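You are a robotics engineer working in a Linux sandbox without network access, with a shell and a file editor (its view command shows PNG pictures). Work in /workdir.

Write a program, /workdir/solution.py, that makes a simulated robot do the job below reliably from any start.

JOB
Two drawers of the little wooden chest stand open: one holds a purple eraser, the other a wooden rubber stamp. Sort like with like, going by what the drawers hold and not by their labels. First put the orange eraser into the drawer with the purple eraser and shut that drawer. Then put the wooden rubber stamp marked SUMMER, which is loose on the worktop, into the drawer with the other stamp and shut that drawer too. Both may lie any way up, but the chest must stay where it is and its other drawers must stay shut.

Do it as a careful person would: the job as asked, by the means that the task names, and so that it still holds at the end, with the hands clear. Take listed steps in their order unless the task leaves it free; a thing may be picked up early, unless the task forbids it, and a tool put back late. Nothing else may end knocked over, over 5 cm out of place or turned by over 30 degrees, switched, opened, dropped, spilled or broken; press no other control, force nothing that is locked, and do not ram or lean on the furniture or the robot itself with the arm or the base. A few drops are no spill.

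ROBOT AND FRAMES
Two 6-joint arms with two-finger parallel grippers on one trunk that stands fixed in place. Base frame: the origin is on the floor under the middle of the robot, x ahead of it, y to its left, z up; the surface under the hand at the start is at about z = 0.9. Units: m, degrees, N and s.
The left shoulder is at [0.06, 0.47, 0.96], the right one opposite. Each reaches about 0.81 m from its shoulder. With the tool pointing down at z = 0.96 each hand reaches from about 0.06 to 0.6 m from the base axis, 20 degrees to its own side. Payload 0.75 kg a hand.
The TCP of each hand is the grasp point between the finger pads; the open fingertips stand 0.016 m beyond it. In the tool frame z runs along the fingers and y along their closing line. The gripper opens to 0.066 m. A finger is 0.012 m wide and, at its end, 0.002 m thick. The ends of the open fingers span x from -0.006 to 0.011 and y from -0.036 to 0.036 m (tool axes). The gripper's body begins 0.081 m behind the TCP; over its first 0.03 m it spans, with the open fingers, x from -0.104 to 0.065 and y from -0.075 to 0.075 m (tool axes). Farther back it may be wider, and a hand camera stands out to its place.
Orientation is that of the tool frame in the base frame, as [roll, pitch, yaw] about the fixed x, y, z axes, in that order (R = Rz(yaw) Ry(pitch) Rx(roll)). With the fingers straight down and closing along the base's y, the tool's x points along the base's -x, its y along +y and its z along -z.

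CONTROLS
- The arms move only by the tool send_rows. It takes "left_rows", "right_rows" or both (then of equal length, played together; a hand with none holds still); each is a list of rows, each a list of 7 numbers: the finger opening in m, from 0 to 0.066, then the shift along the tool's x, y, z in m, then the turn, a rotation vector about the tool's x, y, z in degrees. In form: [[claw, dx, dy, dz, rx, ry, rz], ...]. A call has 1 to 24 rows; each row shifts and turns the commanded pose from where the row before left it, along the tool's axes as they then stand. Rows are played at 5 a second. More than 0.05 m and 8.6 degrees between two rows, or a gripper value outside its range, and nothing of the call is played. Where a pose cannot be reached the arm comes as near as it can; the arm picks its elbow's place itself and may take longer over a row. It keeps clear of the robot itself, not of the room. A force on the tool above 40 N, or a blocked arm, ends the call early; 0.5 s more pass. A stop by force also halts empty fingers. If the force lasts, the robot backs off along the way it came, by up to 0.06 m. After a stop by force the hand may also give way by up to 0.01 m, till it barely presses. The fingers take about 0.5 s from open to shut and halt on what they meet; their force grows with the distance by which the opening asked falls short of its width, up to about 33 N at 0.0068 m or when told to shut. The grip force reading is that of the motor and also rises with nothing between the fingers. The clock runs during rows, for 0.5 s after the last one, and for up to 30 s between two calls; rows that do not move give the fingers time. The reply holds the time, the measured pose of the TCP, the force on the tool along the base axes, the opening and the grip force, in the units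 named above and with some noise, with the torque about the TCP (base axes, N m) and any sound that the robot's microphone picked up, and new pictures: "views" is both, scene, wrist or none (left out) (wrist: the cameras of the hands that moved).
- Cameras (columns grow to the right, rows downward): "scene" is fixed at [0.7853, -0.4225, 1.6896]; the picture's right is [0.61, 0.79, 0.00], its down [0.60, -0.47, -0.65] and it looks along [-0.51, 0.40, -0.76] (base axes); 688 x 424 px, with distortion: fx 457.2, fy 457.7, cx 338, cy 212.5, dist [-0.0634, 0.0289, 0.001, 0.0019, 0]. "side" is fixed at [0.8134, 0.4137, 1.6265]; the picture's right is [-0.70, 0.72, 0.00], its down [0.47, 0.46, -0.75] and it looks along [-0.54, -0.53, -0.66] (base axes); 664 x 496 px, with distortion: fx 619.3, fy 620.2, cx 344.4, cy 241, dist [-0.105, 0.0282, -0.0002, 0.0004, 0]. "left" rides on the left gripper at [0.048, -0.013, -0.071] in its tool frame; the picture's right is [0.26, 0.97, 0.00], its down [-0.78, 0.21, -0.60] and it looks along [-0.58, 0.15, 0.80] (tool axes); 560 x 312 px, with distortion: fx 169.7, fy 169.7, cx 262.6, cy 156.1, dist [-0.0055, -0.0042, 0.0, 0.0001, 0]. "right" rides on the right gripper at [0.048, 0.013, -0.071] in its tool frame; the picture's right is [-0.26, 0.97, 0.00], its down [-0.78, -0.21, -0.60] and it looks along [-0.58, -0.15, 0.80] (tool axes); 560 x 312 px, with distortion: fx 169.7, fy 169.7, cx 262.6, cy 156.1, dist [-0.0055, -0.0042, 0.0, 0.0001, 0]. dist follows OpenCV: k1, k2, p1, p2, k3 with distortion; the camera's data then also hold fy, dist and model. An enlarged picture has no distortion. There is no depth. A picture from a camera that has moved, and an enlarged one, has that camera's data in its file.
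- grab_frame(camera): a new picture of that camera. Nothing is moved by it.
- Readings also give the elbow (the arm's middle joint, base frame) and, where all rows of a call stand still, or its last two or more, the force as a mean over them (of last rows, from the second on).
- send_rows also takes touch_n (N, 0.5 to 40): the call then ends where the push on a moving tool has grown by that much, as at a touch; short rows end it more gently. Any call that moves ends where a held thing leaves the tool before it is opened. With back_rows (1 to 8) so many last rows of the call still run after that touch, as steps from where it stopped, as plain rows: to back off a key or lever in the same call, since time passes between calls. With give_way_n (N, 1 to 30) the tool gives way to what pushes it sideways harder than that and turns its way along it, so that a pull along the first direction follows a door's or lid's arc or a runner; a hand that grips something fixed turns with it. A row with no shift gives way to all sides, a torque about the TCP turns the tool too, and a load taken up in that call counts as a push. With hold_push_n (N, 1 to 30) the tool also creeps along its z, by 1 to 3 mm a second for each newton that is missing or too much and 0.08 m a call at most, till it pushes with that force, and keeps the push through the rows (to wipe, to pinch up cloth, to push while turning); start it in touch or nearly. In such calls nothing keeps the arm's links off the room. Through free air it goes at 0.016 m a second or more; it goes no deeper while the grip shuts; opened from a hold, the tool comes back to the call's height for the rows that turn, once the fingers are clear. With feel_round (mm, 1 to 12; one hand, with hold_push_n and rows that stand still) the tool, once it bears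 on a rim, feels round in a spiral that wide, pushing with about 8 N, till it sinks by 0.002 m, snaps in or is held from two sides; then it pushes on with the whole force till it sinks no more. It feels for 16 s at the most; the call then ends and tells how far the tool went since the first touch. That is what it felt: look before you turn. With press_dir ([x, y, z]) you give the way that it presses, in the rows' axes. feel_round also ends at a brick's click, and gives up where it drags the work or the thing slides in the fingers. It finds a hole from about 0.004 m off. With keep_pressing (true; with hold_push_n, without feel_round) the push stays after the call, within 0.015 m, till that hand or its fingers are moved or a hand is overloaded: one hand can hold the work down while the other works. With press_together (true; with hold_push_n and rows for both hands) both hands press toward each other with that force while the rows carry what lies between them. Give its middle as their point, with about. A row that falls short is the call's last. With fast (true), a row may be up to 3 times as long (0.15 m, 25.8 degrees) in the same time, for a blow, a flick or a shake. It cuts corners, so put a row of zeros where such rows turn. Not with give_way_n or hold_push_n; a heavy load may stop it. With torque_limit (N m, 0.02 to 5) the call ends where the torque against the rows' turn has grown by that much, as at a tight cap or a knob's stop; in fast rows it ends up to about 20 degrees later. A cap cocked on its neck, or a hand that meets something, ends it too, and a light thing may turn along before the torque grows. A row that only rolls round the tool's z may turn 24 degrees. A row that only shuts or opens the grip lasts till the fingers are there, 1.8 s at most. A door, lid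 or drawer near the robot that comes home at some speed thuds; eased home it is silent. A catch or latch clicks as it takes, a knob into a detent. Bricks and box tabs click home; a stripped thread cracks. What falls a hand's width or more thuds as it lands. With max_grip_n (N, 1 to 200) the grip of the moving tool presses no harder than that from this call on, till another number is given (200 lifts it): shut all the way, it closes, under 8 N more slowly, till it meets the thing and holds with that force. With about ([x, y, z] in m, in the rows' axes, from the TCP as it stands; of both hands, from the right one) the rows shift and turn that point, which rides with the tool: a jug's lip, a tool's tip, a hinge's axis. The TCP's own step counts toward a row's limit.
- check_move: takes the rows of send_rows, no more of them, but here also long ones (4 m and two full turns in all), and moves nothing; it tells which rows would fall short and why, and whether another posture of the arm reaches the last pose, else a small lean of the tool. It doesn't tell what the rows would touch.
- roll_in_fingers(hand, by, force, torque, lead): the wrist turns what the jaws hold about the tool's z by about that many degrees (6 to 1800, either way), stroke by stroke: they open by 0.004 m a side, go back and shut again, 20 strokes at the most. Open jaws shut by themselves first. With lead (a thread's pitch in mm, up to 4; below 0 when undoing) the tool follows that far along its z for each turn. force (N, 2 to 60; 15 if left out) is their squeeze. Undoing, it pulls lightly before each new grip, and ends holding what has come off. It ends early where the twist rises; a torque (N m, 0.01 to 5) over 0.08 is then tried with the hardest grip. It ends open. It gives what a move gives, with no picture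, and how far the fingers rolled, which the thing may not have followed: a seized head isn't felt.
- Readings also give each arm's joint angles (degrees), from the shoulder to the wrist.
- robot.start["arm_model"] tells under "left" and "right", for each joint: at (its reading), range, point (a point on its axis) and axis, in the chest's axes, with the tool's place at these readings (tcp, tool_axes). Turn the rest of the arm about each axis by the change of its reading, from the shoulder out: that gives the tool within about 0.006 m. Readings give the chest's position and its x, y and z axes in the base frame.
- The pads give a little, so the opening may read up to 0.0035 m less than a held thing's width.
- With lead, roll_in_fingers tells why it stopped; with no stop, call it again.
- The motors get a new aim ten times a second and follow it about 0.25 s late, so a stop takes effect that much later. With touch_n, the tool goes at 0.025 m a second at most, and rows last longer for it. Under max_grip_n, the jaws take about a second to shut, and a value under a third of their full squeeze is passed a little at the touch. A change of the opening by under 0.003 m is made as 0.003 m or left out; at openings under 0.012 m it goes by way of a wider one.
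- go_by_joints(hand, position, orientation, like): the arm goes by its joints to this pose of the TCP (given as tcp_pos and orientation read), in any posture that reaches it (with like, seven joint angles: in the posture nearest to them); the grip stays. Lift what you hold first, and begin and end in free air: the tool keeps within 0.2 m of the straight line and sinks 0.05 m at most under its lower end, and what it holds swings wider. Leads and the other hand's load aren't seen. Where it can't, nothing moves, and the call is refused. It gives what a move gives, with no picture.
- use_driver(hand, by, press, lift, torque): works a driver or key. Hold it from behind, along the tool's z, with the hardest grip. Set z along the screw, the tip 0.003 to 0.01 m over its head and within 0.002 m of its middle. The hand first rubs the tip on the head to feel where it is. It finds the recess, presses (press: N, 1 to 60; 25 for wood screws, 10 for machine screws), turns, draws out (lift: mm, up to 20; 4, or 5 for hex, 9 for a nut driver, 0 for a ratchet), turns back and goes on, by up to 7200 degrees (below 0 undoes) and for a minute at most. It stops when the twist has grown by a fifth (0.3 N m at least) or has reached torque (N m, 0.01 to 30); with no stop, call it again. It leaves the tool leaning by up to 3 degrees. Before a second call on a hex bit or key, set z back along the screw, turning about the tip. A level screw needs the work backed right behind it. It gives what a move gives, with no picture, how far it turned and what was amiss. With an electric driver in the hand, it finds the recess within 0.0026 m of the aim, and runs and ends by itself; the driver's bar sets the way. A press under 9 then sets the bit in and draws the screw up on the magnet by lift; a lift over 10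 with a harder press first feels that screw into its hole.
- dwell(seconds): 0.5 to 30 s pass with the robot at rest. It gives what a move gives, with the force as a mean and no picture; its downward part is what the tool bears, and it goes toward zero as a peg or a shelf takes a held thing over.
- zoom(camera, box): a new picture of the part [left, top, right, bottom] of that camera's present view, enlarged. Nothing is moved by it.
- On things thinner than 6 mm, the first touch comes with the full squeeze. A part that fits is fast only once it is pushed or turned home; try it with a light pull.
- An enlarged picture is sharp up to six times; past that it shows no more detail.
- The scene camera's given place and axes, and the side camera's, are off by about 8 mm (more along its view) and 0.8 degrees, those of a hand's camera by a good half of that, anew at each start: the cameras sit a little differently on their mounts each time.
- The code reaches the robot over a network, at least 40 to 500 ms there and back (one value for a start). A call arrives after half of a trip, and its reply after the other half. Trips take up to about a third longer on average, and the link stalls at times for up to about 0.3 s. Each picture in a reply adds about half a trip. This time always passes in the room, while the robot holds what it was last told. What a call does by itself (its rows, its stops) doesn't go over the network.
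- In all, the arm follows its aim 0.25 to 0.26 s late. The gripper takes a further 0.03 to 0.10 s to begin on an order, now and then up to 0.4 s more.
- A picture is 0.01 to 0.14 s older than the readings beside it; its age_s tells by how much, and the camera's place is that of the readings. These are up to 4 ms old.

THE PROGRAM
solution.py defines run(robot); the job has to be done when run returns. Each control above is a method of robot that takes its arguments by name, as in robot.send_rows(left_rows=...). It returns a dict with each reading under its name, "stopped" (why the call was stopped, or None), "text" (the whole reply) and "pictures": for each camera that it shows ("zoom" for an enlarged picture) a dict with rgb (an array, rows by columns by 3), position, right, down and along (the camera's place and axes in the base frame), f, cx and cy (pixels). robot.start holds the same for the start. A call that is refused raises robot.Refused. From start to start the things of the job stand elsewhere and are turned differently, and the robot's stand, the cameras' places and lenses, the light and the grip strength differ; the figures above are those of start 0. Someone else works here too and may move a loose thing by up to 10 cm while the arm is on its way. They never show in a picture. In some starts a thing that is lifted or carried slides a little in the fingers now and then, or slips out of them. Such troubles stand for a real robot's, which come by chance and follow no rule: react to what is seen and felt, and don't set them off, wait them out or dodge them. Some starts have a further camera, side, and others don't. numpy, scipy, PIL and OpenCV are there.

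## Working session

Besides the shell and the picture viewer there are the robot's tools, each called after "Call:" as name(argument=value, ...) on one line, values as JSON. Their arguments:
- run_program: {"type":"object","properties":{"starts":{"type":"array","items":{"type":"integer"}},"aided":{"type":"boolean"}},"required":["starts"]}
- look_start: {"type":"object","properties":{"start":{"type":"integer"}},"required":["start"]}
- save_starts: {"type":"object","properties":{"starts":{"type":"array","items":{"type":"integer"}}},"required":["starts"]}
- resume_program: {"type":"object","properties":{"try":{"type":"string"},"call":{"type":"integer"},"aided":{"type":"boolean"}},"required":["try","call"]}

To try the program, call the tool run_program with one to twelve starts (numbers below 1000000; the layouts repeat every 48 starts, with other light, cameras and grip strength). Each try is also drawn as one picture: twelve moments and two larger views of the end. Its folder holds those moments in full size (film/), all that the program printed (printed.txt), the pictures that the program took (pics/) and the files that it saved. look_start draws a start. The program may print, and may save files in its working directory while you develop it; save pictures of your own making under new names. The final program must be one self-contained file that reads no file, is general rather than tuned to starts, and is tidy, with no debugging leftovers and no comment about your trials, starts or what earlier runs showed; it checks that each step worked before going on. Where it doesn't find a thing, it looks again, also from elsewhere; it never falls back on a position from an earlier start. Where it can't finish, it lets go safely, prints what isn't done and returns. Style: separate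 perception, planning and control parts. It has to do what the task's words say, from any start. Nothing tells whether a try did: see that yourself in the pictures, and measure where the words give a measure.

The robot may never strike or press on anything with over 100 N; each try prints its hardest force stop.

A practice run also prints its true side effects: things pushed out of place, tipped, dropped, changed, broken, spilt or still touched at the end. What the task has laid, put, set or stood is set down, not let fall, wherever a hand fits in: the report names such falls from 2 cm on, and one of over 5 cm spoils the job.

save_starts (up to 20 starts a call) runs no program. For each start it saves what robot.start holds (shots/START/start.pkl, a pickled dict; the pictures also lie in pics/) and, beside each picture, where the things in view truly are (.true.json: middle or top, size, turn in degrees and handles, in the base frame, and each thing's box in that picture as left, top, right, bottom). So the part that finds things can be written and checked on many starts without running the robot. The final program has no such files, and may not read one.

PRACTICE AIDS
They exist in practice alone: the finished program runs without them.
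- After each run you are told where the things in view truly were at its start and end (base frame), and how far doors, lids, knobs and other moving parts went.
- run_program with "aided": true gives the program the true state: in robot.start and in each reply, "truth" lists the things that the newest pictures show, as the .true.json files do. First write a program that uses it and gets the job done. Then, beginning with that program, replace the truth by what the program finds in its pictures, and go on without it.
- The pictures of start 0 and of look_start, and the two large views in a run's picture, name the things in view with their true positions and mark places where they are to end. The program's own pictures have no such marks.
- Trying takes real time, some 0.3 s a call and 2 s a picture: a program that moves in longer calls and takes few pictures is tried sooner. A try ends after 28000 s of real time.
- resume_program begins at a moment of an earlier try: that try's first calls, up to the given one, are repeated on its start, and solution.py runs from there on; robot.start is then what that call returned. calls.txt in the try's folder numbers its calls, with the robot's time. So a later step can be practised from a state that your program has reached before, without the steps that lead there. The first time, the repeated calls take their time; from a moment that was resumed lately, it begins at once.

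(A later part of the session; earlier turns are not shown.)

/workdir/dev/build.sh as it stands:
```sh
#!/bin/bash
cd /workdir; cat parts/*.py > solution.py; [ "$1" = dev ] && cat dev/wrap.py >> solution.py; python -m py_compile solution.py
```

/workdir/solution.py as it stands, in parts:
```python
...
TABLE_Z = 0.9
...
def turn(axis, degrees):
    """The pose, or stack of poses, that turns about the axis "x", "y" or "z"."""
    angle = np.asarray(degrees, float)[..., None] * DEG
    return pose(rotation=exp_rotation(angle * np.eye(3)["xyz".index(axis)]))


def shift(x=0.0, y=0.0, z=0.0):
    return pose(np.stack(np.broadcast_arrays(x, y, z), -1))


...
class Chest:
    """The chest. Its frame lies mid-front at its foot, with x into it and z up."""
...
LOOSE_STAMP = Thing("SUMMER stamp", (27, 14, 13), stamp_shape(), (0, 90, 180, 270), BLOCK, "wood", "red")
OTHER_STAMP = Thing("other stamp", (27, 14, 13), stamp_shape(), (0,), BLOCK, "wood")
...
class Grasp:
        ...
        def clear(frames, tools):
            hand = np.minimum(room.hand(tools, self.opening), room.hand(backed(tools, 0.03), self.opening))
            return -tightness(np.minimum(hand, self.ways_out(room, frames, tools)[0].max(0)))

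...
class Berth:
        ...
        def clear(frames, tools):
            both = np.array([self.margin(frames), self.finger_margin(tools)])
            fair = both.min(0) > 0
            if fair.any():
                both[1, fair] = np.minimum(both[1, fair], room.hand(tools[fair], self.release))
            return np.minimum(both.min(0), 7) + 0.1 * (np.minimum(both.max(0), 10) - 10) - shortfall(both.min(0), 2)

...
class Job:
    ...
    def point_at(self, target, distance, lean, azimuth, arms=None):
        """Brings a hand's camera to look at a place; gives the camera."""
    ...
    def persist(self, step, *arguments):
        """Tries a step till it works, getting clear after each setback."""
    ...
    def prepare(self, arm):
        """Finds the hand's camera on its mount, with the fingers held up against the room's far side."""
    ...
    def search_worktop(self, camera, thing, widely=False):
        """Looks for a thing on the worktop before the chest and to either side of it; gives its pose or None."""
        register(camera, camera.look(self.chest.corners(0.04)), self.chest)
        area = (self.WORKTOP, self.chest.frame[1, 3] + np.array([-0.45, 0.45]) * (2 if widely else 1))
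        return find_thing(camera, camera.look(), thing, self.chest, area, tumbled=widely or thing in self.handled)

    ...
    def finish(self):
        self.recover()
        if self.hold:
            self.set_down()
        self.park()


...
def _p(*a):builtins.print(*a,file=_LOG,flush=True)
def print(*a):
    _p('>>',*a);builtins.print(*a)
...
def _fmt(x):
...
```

Call:
run_program(starts=[619,20,116], aided=true)

```text
start 619: the program ran to its end; ended at 342 s after 162 calls; force stops 0; side effects: none; picture: runs/039_start619/film.png
truly, at the start (base frame, m): eraser middle [0.369, -0.238, 0.906], turned 0.0 degrees; inside of the tags drawer top [0.571, -0.179, 0.958], turned -90.0 degrees; tags drawer middle [0.568, -0.179, 0.97], slid to 0.075 (shut 0.0, open 0.075); summer stamp middle [0.511, -0.083, 0.913], turned -176.0 degrees; inside of the gems drawer top [0.571, -0.1, 0.958], turned -90.0 degrees; gems drawer middle [0.568, -0.1, 0.97], slid to 0.075 (shut 0.0, open 0.075); eraser middle [0.59, -0.178, 0.964], turned -90.0 degrees; school stamp middle [0.59, -0.1, 0.971], turned -90.0 degrees; foam square middle [0.583, 0.256, 0.901], turned -90.0 degrees; foam square middle [0.583, 0.243, 0.901], turned -90.0 degrees; foam square middle [0.595, 0.256, 0.901], turned -90.0 degrees; top left drawer unit drawer middle [0.527, 0.55, 0.779], slid to 0.0 (shut 0.0, open 0.475)
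truly, at the end (base frame, m): eraser middle [0.624, -0.18, 0.97], turned 47.0 degrees; tags drawer middle [0.64, -0.182, 0.97], slid to 0.0001 (shut 0.0, open 0.075); summer stamp middle [0.625, -0.104, 0.971], turned -94.0 degrees; gems drawer middle [0.64, -0.103, 0.97], slid to 0.0001 (shut 0.0, open 0.075)
truly, parts that move: tags drawer slides from 0 (shut) to 75 (open) mm: 75 at the start, -0 to 75 on the way, 0.1 at the end; gems drawer slides from 0 (shut) to 75 (open) mm: 75 at the start, -0 to 75 on the way, 0.1 at the end; top left drawer unit drawer slides from 0 (shut) to 475 (open) mm: 0 at the start, 0 to 0 on the way, 0 at the end; scraps drawer slides from 0 (shut) to 75 (open) mm: 0 at the start, 0 to 0 on the way, 0 at the end; spares drawer slides from 0 (shut) to 75 (open) mm: 0 at the start, 0 to 0 on the way, 0 at the end; buttons drawer slides from 0 (shut) to 75 (open) mm: 0 at the start, 0 to 0 on the way, 0 at the end; studs drawer slides from 0 (shut) to 75 (open) mm: 0 at the start, 0 to 0 on the way, 0 at the end; top middle drawer unit drawer slides from 0 (shut) to 475 (open) mm: 0 at the start, 0 to 0 on the way, 0 at the end
Done: put the orange eraser with the purple eraser
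Done: shut the purple eraser's drawer
Done: put the SUMMER stamp with the other stamp
Done: shut the other stamp's drawer
cpu 59 calls 162

start 20: the program ran to its end; ended at 350 s after 170 calls; force stops 0; side effects: none; picture: runs/039_start20/film.png
truly, at the start (base frame, m): eraser middle [0.384, -0.195, 0.906], turned 45.0 degrees; inside of the tags drawer top [0.521, -0.029, 0.958], turned -90.0 degrees; tags drawer middle [0.518, -0.029, 0.97], slid to 0.075 (shut 0.0, open 0.075); summer stamp middle [0.461, 0.244, 0.913], turned -74.0 degrees; inside of the gems drawer top [0.521, 0.05, 0.958], turned -90.0 degrees; gems drawer middle [0.518, 0.05, 0.97], slid to 0.075 (shut 0.0, open 0.075); school stamp middle [0.54, 0.05, 0.971], turned -90.0 degrees; eraser middle [0.54, -0.028, 0.964], turned -90.0 degrees; buttons drawer middle [0.593, 0.129, 0.97], slid to 0.0 (shut 0.0, open 0.075); trim chest middle [0.6, 0.05, 0.952], turned -90.0 degrees; studs drawer middle [0.593, 0.129, 0.92], slid to 0.0 (shut 0.0, open 0.075)
truly, at the end (base frame, m): eraser middle [0.58, -0.026, 0.97], turned -134.0 degrees; inside of the tags drawer top [0.598, -0.029, 0.958], turned -90.0 degrees; tags drawer middle [0.596, -0.029, 0.97], slid to 0.0001 (shut 0.0, open 0.075); summer stamp middle [0.581, 0.05, 0.971], turned -88.0 degrees; inside of the gems drawer top [0.599, 0.05, 0.958], turned -90.0 degrees; gems drawer middle [0.596, 0.05, 0.97], slid to 0.0 (shut 0.0, open 0.075); foam square middle [0.533, 0.406, 0.901], turned -90.0 degrees; foam square middle [0.533, 0.393, 0.901], turned -90.0 degrees; foam square middle [0.533, 0.381, 0.901], turned -90.0 degrees; foam square middle [0.533, 0.368, 0.901], turned -90.0 degrees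; foam square middle [0.545, 0.406, 0.901], turned -90.0 degrees; foam square middle [0.545, 0.393, 0.901], turned -90.0 degrees; foam square middle [0.545, 0.381, 0.901], turned -90.0 degrees; foam square middle [0.545, 0.368, 0.901], turned -90.0 degrees; foam square middle [0.558, 0.406, 0.901], turned -90.0 degrees; foam square middle [0.558, 0.393, 0.901], turned -90.0 degrees
truly, parts that move: tags drawer slides from 0 (shut) to 75 (open) mm: 75 at the start, -0 to 75 on the way, 0.1 at the end; gems drawer slides from 0 (shut) to 75 (open) mm: 75 at the start, -0 to 75 on the way, 0 at the end; buttons drawer slides from 0 (shut) to 75 (open) mm: 0 at the start, 0 to 0 on the way, 0 at the end; studs drawer slides from 0 (shut) to 75 (open) mm: 0 at the start, 0 to 0 on the way, 0 at the end; top middle drawer unit drawer slides from 0 (shut) to 475 (open) mm: 0 at the start, 0 to 0 on the way, 0 at the end; scraps drawer slides from 0 (shut) to 75 (open) mm: 0 at the start, 0 to 0 on the way, 0 at the end; spares drawer slides from 0 (shut) to 75 (open) mm: 0 at the start, 0 to 0 on the way, 0 at the end
Done: put the orange eraser with the purple eraser
Done: shut the purple eraser's drawer
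Done: put the SUMMER stamp with the other stamp
Done: shut the other stamp's drawer
cpu 97 calls 170

start 116: the program ran to its end; ended at 319 s after 166 calls; force stops 0; side effects: none; picture: runs/039_start116/film.png
truly, at the start (base frame, m): eraser middle [0.384, -0.195, 0.906], turned 45.0 degrees; inside of the tags drawer top [0.521, -0.029, 0.958], turned -90.0 degrees; tags drawer middle [0.518, -0.029, 0.97], slid to 0.075 (shut 0.0, open 0.075); summer stamp middle [0.461, 0.244, 0.913], turned -74.0 degrees; inside of the gems drawer top [0.521, 0.05, 0.958], turned -90.0 degrees; gems drawer middle [0.518, 0.05, 0.97], slid to 0.075 (shut 0.0, open 0.075); school stamp middle [0.54, 0.05, 0.971], turned -90.0 degrees; eraser middle [0.54, -0.028, 0.964], turned -90.0 degrees; buttons drawer middle [0.593, 0.129, 0.97], slid to 0.0 (shut 0.0, open 0.075); trim chest middle [0.6, 0.05, 0.952], turned -90.0 degrees; top right drawer unit drawer middle [0.477, -0.5, 0.779], slid to 0.0 (shut 0.0, open 0.475); studs drawer middle [0.593, 0.129, 0.92], slid to 0.0 (shut 0.0, open 0.075); scraps drawer middle [0.593, -0.029, 0.92], slid to 0.0 (shut 0.0, open 0.075)
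truly, at the end (base frame, m): eraser middle [0.583, -0.024, 0.97], turned 42.0 degrees; inside of the tags drawer top [0.6, -0.029, 0.958], turned -89.0 degrees; tags drawer middle [0.597, -0.029, 0.97], slid to 0.0 (shut 0.0, open 0.075); summer stamp middle [0.579, 0.045, 0.971], turned -91.0 degrees; inside of the gems drawer top [0.599, 0.05, 0.958], turned -89.0 degrees; gems drawer middle [0.596, 0.05, 0.97], slid to 0.0 (shut 0.0, open 0.075); foam square middle [0.545, 0.344, 0.901], turned -90.0 degrees; foam square middle [0.545, 0.331, 0.901], turned -90.0 degrees; foam square middle [0.558, 0.344, 0.901], turned -90.0 degrees; foam square middle [0.558, 0.331, 0.901], turned -90.0 degrees; foam square liner middle [0.57, 0.35, 0.9], turned -90.0 degrees; foam square middle [0.558, 0.319, 0.901], turned -90.0 degrees; foam square middle [0.558, 0.307, 0.901], turned -90.0 degrees; foam square middle [0.57, 0.331, 0.901], turned -90.0 degrees; foam square middle [0.57, 0.319, 0.901], turned -90.0 degrees; foam square middle [0.57, 0.307, 0.901], turned -90.0 degrees
truly, parts that move: tags drawer slides from 0 (shut) to 75 (open) mm: 75 at the start, -0 to 75 on the way, 0 at the end; gems drawer slides from 0 (shut) to 75 (open) mm: 75 at the start, -0 to 75 on the way, 0 at the end; buttons drawer slides from 0 (shut) to 75 (open) mm: 0 at the start, 0 to 0 on the way, 0 at the end; top right drawer unit drawer slides from 0 (shut) to 475 (open) mm: 0 at the start, 0 to 0 on the way, 0 at the end; studs drawer slides from 0 (shut) to 75 (open) mm: 0 at the start, 0 to 0 on the way, 0 at the end; scraps drawer slides from 0 (shut) to 75 (open) mm: 0 at the start, 0 to 0 on the way, 0 at the end; top middle drawer unit drawer slides from 0 (shut) to 475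 (open) mm: 0 at the start, 0 to 0 on the way, 0 at the end; spares drawer slides from 0 (shut) to 75 (open) mm: 0 at the start, 0 to 0 on the way, 0 at the end
Done: put the orange eraser with the purple eraser
Done: shut the purple eraser's drawer
Done: put the SUMMER stamp with the other stamp
Done: shut the other stamp's drawer
cpu 96 calls 166
```

```bash
cd /workdir && for s in 20 116; do grep -A22 PHANTOM runs/039_start$s/log.txt | grep -v " line \|register" | cut -c1-170; echo; done; sed -n 1,60p parts/50_planning.py | grep -n "class Room" -A45 | cut -c1-130
```

```text
PHANTOM
  plan_stowing -29.6 [-27.5  19.2]
  plan_stowing -10.2 [-18.3  18.1]
  plan_stowing 0.4 [-27.5  19.2]
  plan_stowing 3.4 [-20.7  16.6]
  plan_staging -231.0 [363.2  26.8 906. ] rpy[ 0.  0. 14.]
  plan_staging -14.2 [366.5  34.3 906. ] rpy[ 0.  0. 42.]
  plan_staging -7.6 [368.5  14.6 906. ] rpy[  0.   0. -28.]
  plan_staging -5.3 [364.2  16.8 906. ] rpy[ 0.  0. 19.]
[24] plan_pick -> None
[24] drag orange eraser 
  plan_drag -9.0 [37.3  8.2 17.6] rpy[-130.    0.  170.]
  plan_drag -7.9 [35.5 -1.2 22. ] rpy[180.   0. 179.]
  [27] find_again right f14 mk 0.97 sh 0.71 n 79 su 3.4 corr [ 2.   1.7 -6.3] 0.4 -> [ 390.8 -205.4  906.2] rpy[-0.  0. 46.] ERR [ 6.3 -2.3  0.2] yaw0 T(0)
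  [31] find_again right f16 mk 0.97 sh 0.59 n 64 su 1.5 corr [-0.9  0.1 -2.5] 0.4 -> [ 390.9 -209.7  906.2] rpy[-0.  0. 47.] ERR [ 6.3 -6.6  0.2] yaw1 T(0)
    [33] push T[75.0, 75.0] ch[600.  50. 952.] y-90 t0 ff [-0. -0. -7.] e [ 2.6  1.2 -0.8] F [ 7.8  7.9 17.9] w0.0
    [34] push T[75.0, 75.0] ch[600.  50. 952.] y-90 t0 ff [-0. -0. -7.] e [ 3.4  0.8 -0.7] F [14.8 11.8  4.9] w0.0

PHANTOM
  plan_stowing -28.7 [-24.6  20.5]
  plan_stowing -10.1 [-17.   17.1]
  plan_stowing 1.3 [-24.6  20.5]
  plan_stowing 3.9 [-17.2  17.8]
  plan_staging -230.1 [359.4  27.5 906. ] rpy[ 0.  0. 23.]
  plan_staging -14.2 [360.3  43.2 906. ] rpy[ 0.  0. 59.]
  plan_staging -7.1 [360.2  41.  906. ] rpy[  0.   0. -17.]
  plan_staging -5.3 [360.5  27.4 906. ] rpy[   0.    0. -177.]
[24] plan_pick -> None
[24] drag orange eraser 
  plan_drag -15.5 [38.9  8.3 17.9] rpy[-131.    0.  172.]
  plan_drag -13.2 [34.7 -9.3 22. ] rpy[180.   0. 151.]
  [26] find_again right f13 mk 0.97 sh 0.74 n 119 su 2.3 corr [ 15.6 -11.1  -3.5] 5.0 -> [ 390.9 -206.5  906. ] rpy[ 0.  0. 44.] ERR [ 12.8 -12.6   0. ] yaw-1 T(0)
  [28] find_again right f14 mk 0.97 sh 0.76 n 120 su 1.0 corr [ 0.3 -1.9  1. ] 0.5 -> [ 392.5 -209.1  906. ] rpy[ 0.  0. 43.] ERR [ 14.5 -15.2   0. ] yaw-2 T(0)
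    [30] push T[75.0, 75.0] ch[600.  50. 952.] y-90 t0 ff [-0. -0. -7.] e [ 1.1  0.6 -2.1] F [ 7.3  5.3 18.6] w0.0
    [31] push T[75.0, 75.0] ch[600.  50. 952.] y-90 t0 ff [-0. -0. -7.] e [ 1.9  1.3 -1.6] F [ 7.   6.3 -1.2] w0.0
  [34] find_again right f15 mk 0.97 sh 0.73 n 115 su 0.7 corr [ 0.5 -1.  -0.7] 0.3 -> [ 335.2 -157.4  906. ] rpy[ 0.  0. 43.] ERR [ 16.  -15.6   0. ] yaw-2 T(0)
  plan_stowing -28.7 [-24.6  20.5]

57:class Room:
58-    """What the hand has to keep clear of: the worktop, the chest and the things whose places are known."""
59-
60-    BODY_POINTS = np.concatenate([box_frame_points(box, 0.014) for box in Gripper.BODY])
```

```bash
cd /workdir && cat > dev/x_res.py <<'EOF'
# ---- practice: go on from a state with the stamp red side up ----
def _jr(self):
    for arm in self.arms.values():self.prepare(arm)
    self.chest=Chest(shift(.595,-.1,.9),[0,.075,0])
    self.residents={OTHER_STAMP:(1,shift(-.005,0,.071)@turn('z',-90))};self.handled={LOOSE_STAMP}
    for camera in self.fixed:
        _p('TRY',camera.name,_fmt(self.search_worktop(camera,LOOSE_STAMP)))
    for y in(.1,-.2):
        _p('TRY',y,_fmt(self.search_worktop(self.point_at((.42,y,TABLE_Z),.27,28,0),LOOSE_STAMP)))
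    self.persist(self.stow,LOOSE_STAMP,OTHER_STAMP);print('stowed');self.places.clear()
    self.persist(self.shut,1);self.finish()
Job.run=_jr
_run2=run
def run(robot):
    old=pickle.load(open('/workdir/runs/039_start619/rec.pkl','rb'))[0]
    class R:
        Refused=robot.Refused
        def __getattr__(s,n):return getattr(robot,n)
    r=R();st=dict(old);st.update(robot.dwell(seconds=.5));st['pictures']={c:robot.grab_frame(camera=c)['pictures'][c] for c in old['pictures']};r.start=st
    _run2(r)
EOF
dev/build.sh dev && cat dev/x_res.py >> solution.py
```

```text
(no output)
```

Call:
resume_program(try="037_start619", call=122, aided=true)

```text
start 619: the program crashed; ended at 318 s after 31 calls; force stops 0; side effects: none; picture: runs/040_start619/film.png
truly, at the start (base frame, m): eraser middle [0.369, -0.238, 0.906], turned 0.0 degrees; inside of the tags drawer top [0.571, -0.179, 0.958], turned -90.0 degrees; tags drawer middle [0.568, -0.179, 0.97], slid to 0.075 (shut 0.0, open 0.075); summer stamp middle [0.511, -0.083, 0.913], turned -176.0 degrees; inside of the gems drawer top [0.571, -0.1, 0.958], turned -90.0 degrees; gems drawer middle [0.568, -0.1, 0.97], slid to 0.075 (shut 0.0, open 0.075); eraser middle [0.59, -0.178, 0.964], turned -90.0 degrees; school stamp middle [0.59, -0.1, 0.971], turned -90.0 degrees; foam square middle [0.583, 0.256, 0.901], turned -90.0 degrees; foam square middle [0.583, 0.243, 0.901], turned -90.0 degrees; foam square middle [0.595, 0.256, 0.901], turned -90.0 degrees; top left drawer unit drawer middle [0.527, 0.55, 0.779], slid to 0.0 (shut 0.0, open 0.475)
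truly, at the end (base frame, m): tags drawer middle [0.64, -0.18, 0.97], slid to 0.0001 (shut 0.0, open 0.075); summer stamp middle [0.458, 0.034, 0.913], turned 170.0 degrees; inside of the gems drawer top [0.569, -0.1, 0.958], turned -91.0 degrees; gems drawer middle [0.566, -0.1, 0.97], slid to 0.075 (shut 0.0, open 0.075); school stamp middle [0.588, -0.1, 0.971], turned -91.0 degrees; scraps drawer middle [0.64, -0.18, 0.92], slid to 0.0 (shut 0.0, open 0.075); trim chest middle [0.648, -0.101, 0.952], turned -91.0 degrees; spares drawer middle [0.641, -0.101, 0.92], slid to 0.0 (shut 0.0, open 0.075); buttons drawer middle [0.643, -0.023, 0.97], slid to 0.0 (shut 0.0, open 0.075); studs drawer middle [0.643, -0.023, 0.92], slid to 0.0 (shut 0.0, open 0.075); top middle drawer unit drawer middle [0.527, -0.05, 0.779], slid to 0.0 (shut 0.0, open 0.475)
truly, parts that move: tags drawer slides from 0 (shut) to 75 (open) mm: 75 at the start, -0 to 75 on the way, 0.1 at the end; gems drawer slides from 0 (shut) to 75 (open) mm: 75 at the start, 75 to 75 on the way, 75 at the end; top left drawer unit drawer slides from 0 (shut) to 475 (open) mm: 0 at the start, 0 to 0 on the way, 0 at the end; scraps drawer slides from 0 (shut) to 75 (open) mm: 0 at the start, 0 to 0 on the way, 0 at the end; spares drawer slides from 0 (shut) to 75 (open) mm: 0 at the start, 0 to 0 on the way, 0 at the end; buttons drawer slides from 0 (shut) to 75 (open) mm: 0 at the start, 0 to 0 on the way, 0 at the end; studs drawer slides from 0 (shut) to 75 (open) mm: 0 at the start, 0 to 0 on the way, 0 at the end; top middle drawer unit drawer slides from 0 (shut) to 475 (open) mm: 0 at the start, 0 to 0 on the way, 0 at the end
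un(_R)
        ~~~~^^^^
  File "solution.py", line 2294, in run
    Job(robot).run()
    ~~~~~~~~~~~~~~^^
  File "solution.py", line 2433, in _jr
    self.persist(self.stow,LOOSE_STAMP,OTHER_STAMP);print('stowed');self.places.clear()
    ~~~~~~~~~~~~^^^^^^^^^^^^^^^^^^^^^^^^^^^^^^^^^^^
  File "solution.py", line 2405, in _pers
    try:return _opers(self,*a)
               ~~~~~~^^^^^^^^^
  File "solution.py", line 1823, in persist
    return step(*arguments)
  File "solution.py", line 2196, in stow
    self.fetch(thing, resident, may_stage=round_ == 0)
    ~~~~~~~~~~^^^^^^^^^^^^^^^^^^^^^^^^^^^^^^^^^^^^^^^^
  File "solution.py", line 2176, in fetch
    plan = self.plan_pick(thing, resident, grasp, may_stage)
  File "solution.py", line 2378, in f
    r=g(self,*a,**k)
  File "solution.py", line 2021, in plan_pick
    value, spot, row, arm = self.best_arm(
                            ~~~~~~~~~~~~~^
        lambda kin: plan_staging(kin, room, self.chest, first, frame, again))
        ^^^^^^^^^^^^^^^^^^^^^^^^^^^^^^^^^^^^^^^^^^^^^^^^^^^^^^^^^^^^^^^^^^^^^
  File "solution.py", line 1988, in best_arm
    return max(((*plan(arm.kinematics), arm) for arm in self.arms.values()), key=lambda result: result[0])
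  File "solution.py", line 1988, in <genexpr>
    return max(((*plan(arm.kinematics), arm) for arm in self.arms.values()), key=lambda result: result[0])
                  ~~~~^^^^^^^^^^^^^^^^
  File "solution.py", line 2022, in <lambda>
    lambda kin: plan_staging(kin, room, self.chest, first, frame, again))
                ~~~~~~~~~~~~^^^^^^^^^^^^^^^^^^^^^^^^^^^^^^^^^^^^^^^^^^^^
  File "solution.py", line 2387, in f
    r=g(*a,**k);_p(f'  {name} {r[0]:.1f}',_fmt(r[1]));return r
  File "solution.py", line 1473, in plan_staging
    return plan_spot(kinematics, room, chest, grasp, grasp.tools, grasp.bounds, more)
  File "solution.py", line 1462, in plan_spot
    value, x = maximise(score, bounds + [(0.015 - APRON, 0.125 - APRON), (-0.2, 0.2), (-180, 180)], 2000, 10)
               ~~~~~~~~^^^^^^^^^^^^^^^^^^^^^^^^^^^^^^^^^^^^^^^^^^^^^^^^^^^^^^^^^^^^^^^^^^^^^^^^^^^^^^^^^^^^^^
  File "solution.py", line 1177, in maximise
    values = score(low + x * (high - low))
  File "solution.py", line 1457, in score
    crowding = shortfall(room.distance(frames, grasp.points), 45) + 30 * room.clutter(carry(frames, patch)).mean(1)
                                                                         ~~~~~~~~~~~~^^^^^^^^^^^^^^^^^^^^^^
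TypeError: 'NoneType' object is not callable
```

```bash
cd /workdir && grep "TRY\|find_thing" runs/040_start619/log.txt | cut -c1-170; sed -i "s/^    for camera in self.fixed:$/    self.glance([])\n    for camera in self.fixed:/" dev/x_res.py && dev/build.sh dev && cat dev/x_res.py >> solution.py
```

```text
  [11] find_thing scene f2 mk 0.96 sh 0.87 n 62 su 1.6 corr [-0.2  0.2 -0.4] 0.0 -> [458.2  31.8 913.1] rpy[180.  -0.  -9.] ERR [0.5 0.1 0.1] yaw-0 T(180)
TRY scene [458.2  31.8 913.1] rpy[180.  -0.  -9.]
  [14] find_thing side f4 mk 0.91 sh 0.78 n 48 su 1.6 corr [-0.   0.  -0.1] 0.0 -> [457.9  32.8 913. ] rpy[180.  -0. 171.] ERR [0.2 1.1 0. ] yaw-0 T(180)
TRY side [457.9  32.8 913. ] rpy[180.  -0. 171.]
  [18] find_thing left f6 mk 0.95 sh 0.89 n 111 su 2.9 corr [-0.1 -0.1 -0.9] 0.1 -> [456.6  33.5 913. ] rpy[180.   0. 171.] ERR [-1.1  1.9  0. ] yaw-0 T(180)
TRY 0.1 [456.6  33.5 913. ] rpy[180.   0. 171.]
  [23] find_thing right f8 mk 0.78 sh 0.95 n 57 su 1.6 corr [ 0.1  0.4 -2. ] 0.3 -> [455.5  29.7 913. ] rpy[180.   0. -10.] ERR [-2.2 -2.   0. ] yaw-1 T(180)
TRY -0.2 [455.5  29.7 913. ] rpy[180.   0. -10.]
  [26] find_thing right f10 mk 0.78 sh 0.92 n 55 su 2.5 corr [ 0.1  0.2 -1.5] 0.2 -> [456.2  30.4 913. ] rpy[180.   0. -10.] ERR [-1.5 -1.3  0. ] yaw-1 T(180)
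```

Call:
resume_program(try="037_start619", call=122, aided=true)

```text
start 619: the program ran to its end; ended at 523 s after 114 calls; force stops 0; side effects: none; picture: runs/041_start619/film.png
truly, at the start (base frame, m): eraser middle [0.369, -0.238, 0.906], turned 0.0 degrees; inside of the tags drawer top [0.571, -0.179, 0.958], turned -90.0 degrees; tags drawer middle [0.568, -0.179, 0.97], slid to 0.075 (shut 0.0, open 0.075); summer stamp middle [0.511, -0.083, 0.913], turned -176.0 degrees; inside of the gems drawer top [0.571, -0.1, 0.958], turned -90.0 degrees; gems drawer middle [0.568, -0.1, 0.97], slid to 0.075 (shut 0.0, open 0.075); eraser middle [0.59, -0.178, 0.964], turned -90.0 degrees; school stamp middle [0.59, -0.1, 0.971], turned -90.0 degrees; foam square middle [0.583, 0.256, 0.901], turned -90.0 degrees; foam square middle [0.583, 0.243, 0.901], turned -90.0 degrees; foam square middle [0.595, 0.256, 0.901], turned -90.0 degrees; top left drawer unit drawer middle [0.527, 0.55, 0.779], slid to 0.0 (shut 0.0, open 0.475)
truly, at the end (base frame, m): tags drawer middle [0.641, -0.179, 0.97], slid to 0.0001 (shut 0.0, open 0.075); summer stamp middle [0.631, -0.098, 0.971], turned 94.0 degrees; gems drawer middle [0.642, -0.101, 0.97], slid to 0.0008 (shut 0.0, open 0.075)
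truly, parts that move: tags drawer slides from 0 (shut) to 75 (open) mm: 75 at the start, 0.1 to 75 on the way, 0.1 at the end; gems drawer slides from 0 (shut) to 75 (open) mm: 75 at the start, 0.8 to 75 on the way, 0.8 at the end; top left drawer unit drawer slides from 0 (shut) to 475 (open) mm: 0 at the start, 0 to 0 on the way, 0 at the end; scraps drawer slides from 0 (shut) to 75 (open) mm: 0 at the start, 0 to 0 on the way, 0 at the end; spares drawer slides from 0 (shut) to 75 (open) mm: 0 at the start, 0 to 0 on the way, -0 at the end; buttons drawer slides from 0 (shut) to 75 (open) mm: 0 at the start, 0 to 0 on the way, 0 at the end; studs drawer slides from 0 (shut) to 75 (open) mm: 0 at the start, 0 to 0 on the way, 0 at the end; top middle drawer unit drawer slides from 0 (shut) to 475 (open) mm: 0 at the start, 0 to 0 on the way, 0 at the end
stowed
cpu 51 calls 109
```

```bash
cd /workdir; dev/build.sh && cp solution.py dev/final_v5.py; grep -c "dev wrapper\|practice" solution.py; grep -n -i "open(\|pickle\|truth\|debug\|TODO\|start [0-9]\|run [0-9]" solution.py; head -30 solution.py; python -m pyflakes solution.py 2>&1 | head; awk 'length>120' solution.py | wc -l
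```

```text
0
"""Sorts the eraser and the stamp into the chest's open drawers and shuts them.

Parts: geometry, models, perception, planning, control, the job.
Lengths are in m and poses are 4x4 matrices. Angles are in radians, except for those given to turn().
"""
import cv2
import numpy as np
from scipy.linalg import block_diag
from scipy.ndimage import map_coordinates
from scipy.spatial.transform import Rotation

MM = 1e-3
DEG = np.pi / 180
HANDS = ("left", "right")
TABLE_Z = 0.9
UP = np.array([0.0, 0.0, 1.0])


class Setback(Exception):
    """A step didn't work this time, and may be tried again."""


class Failure(Exception):
    """A step could not be done."""


# =============================================================================
# Geometry
# =============================================================================

python3.13: No module named pyflakes
0
```

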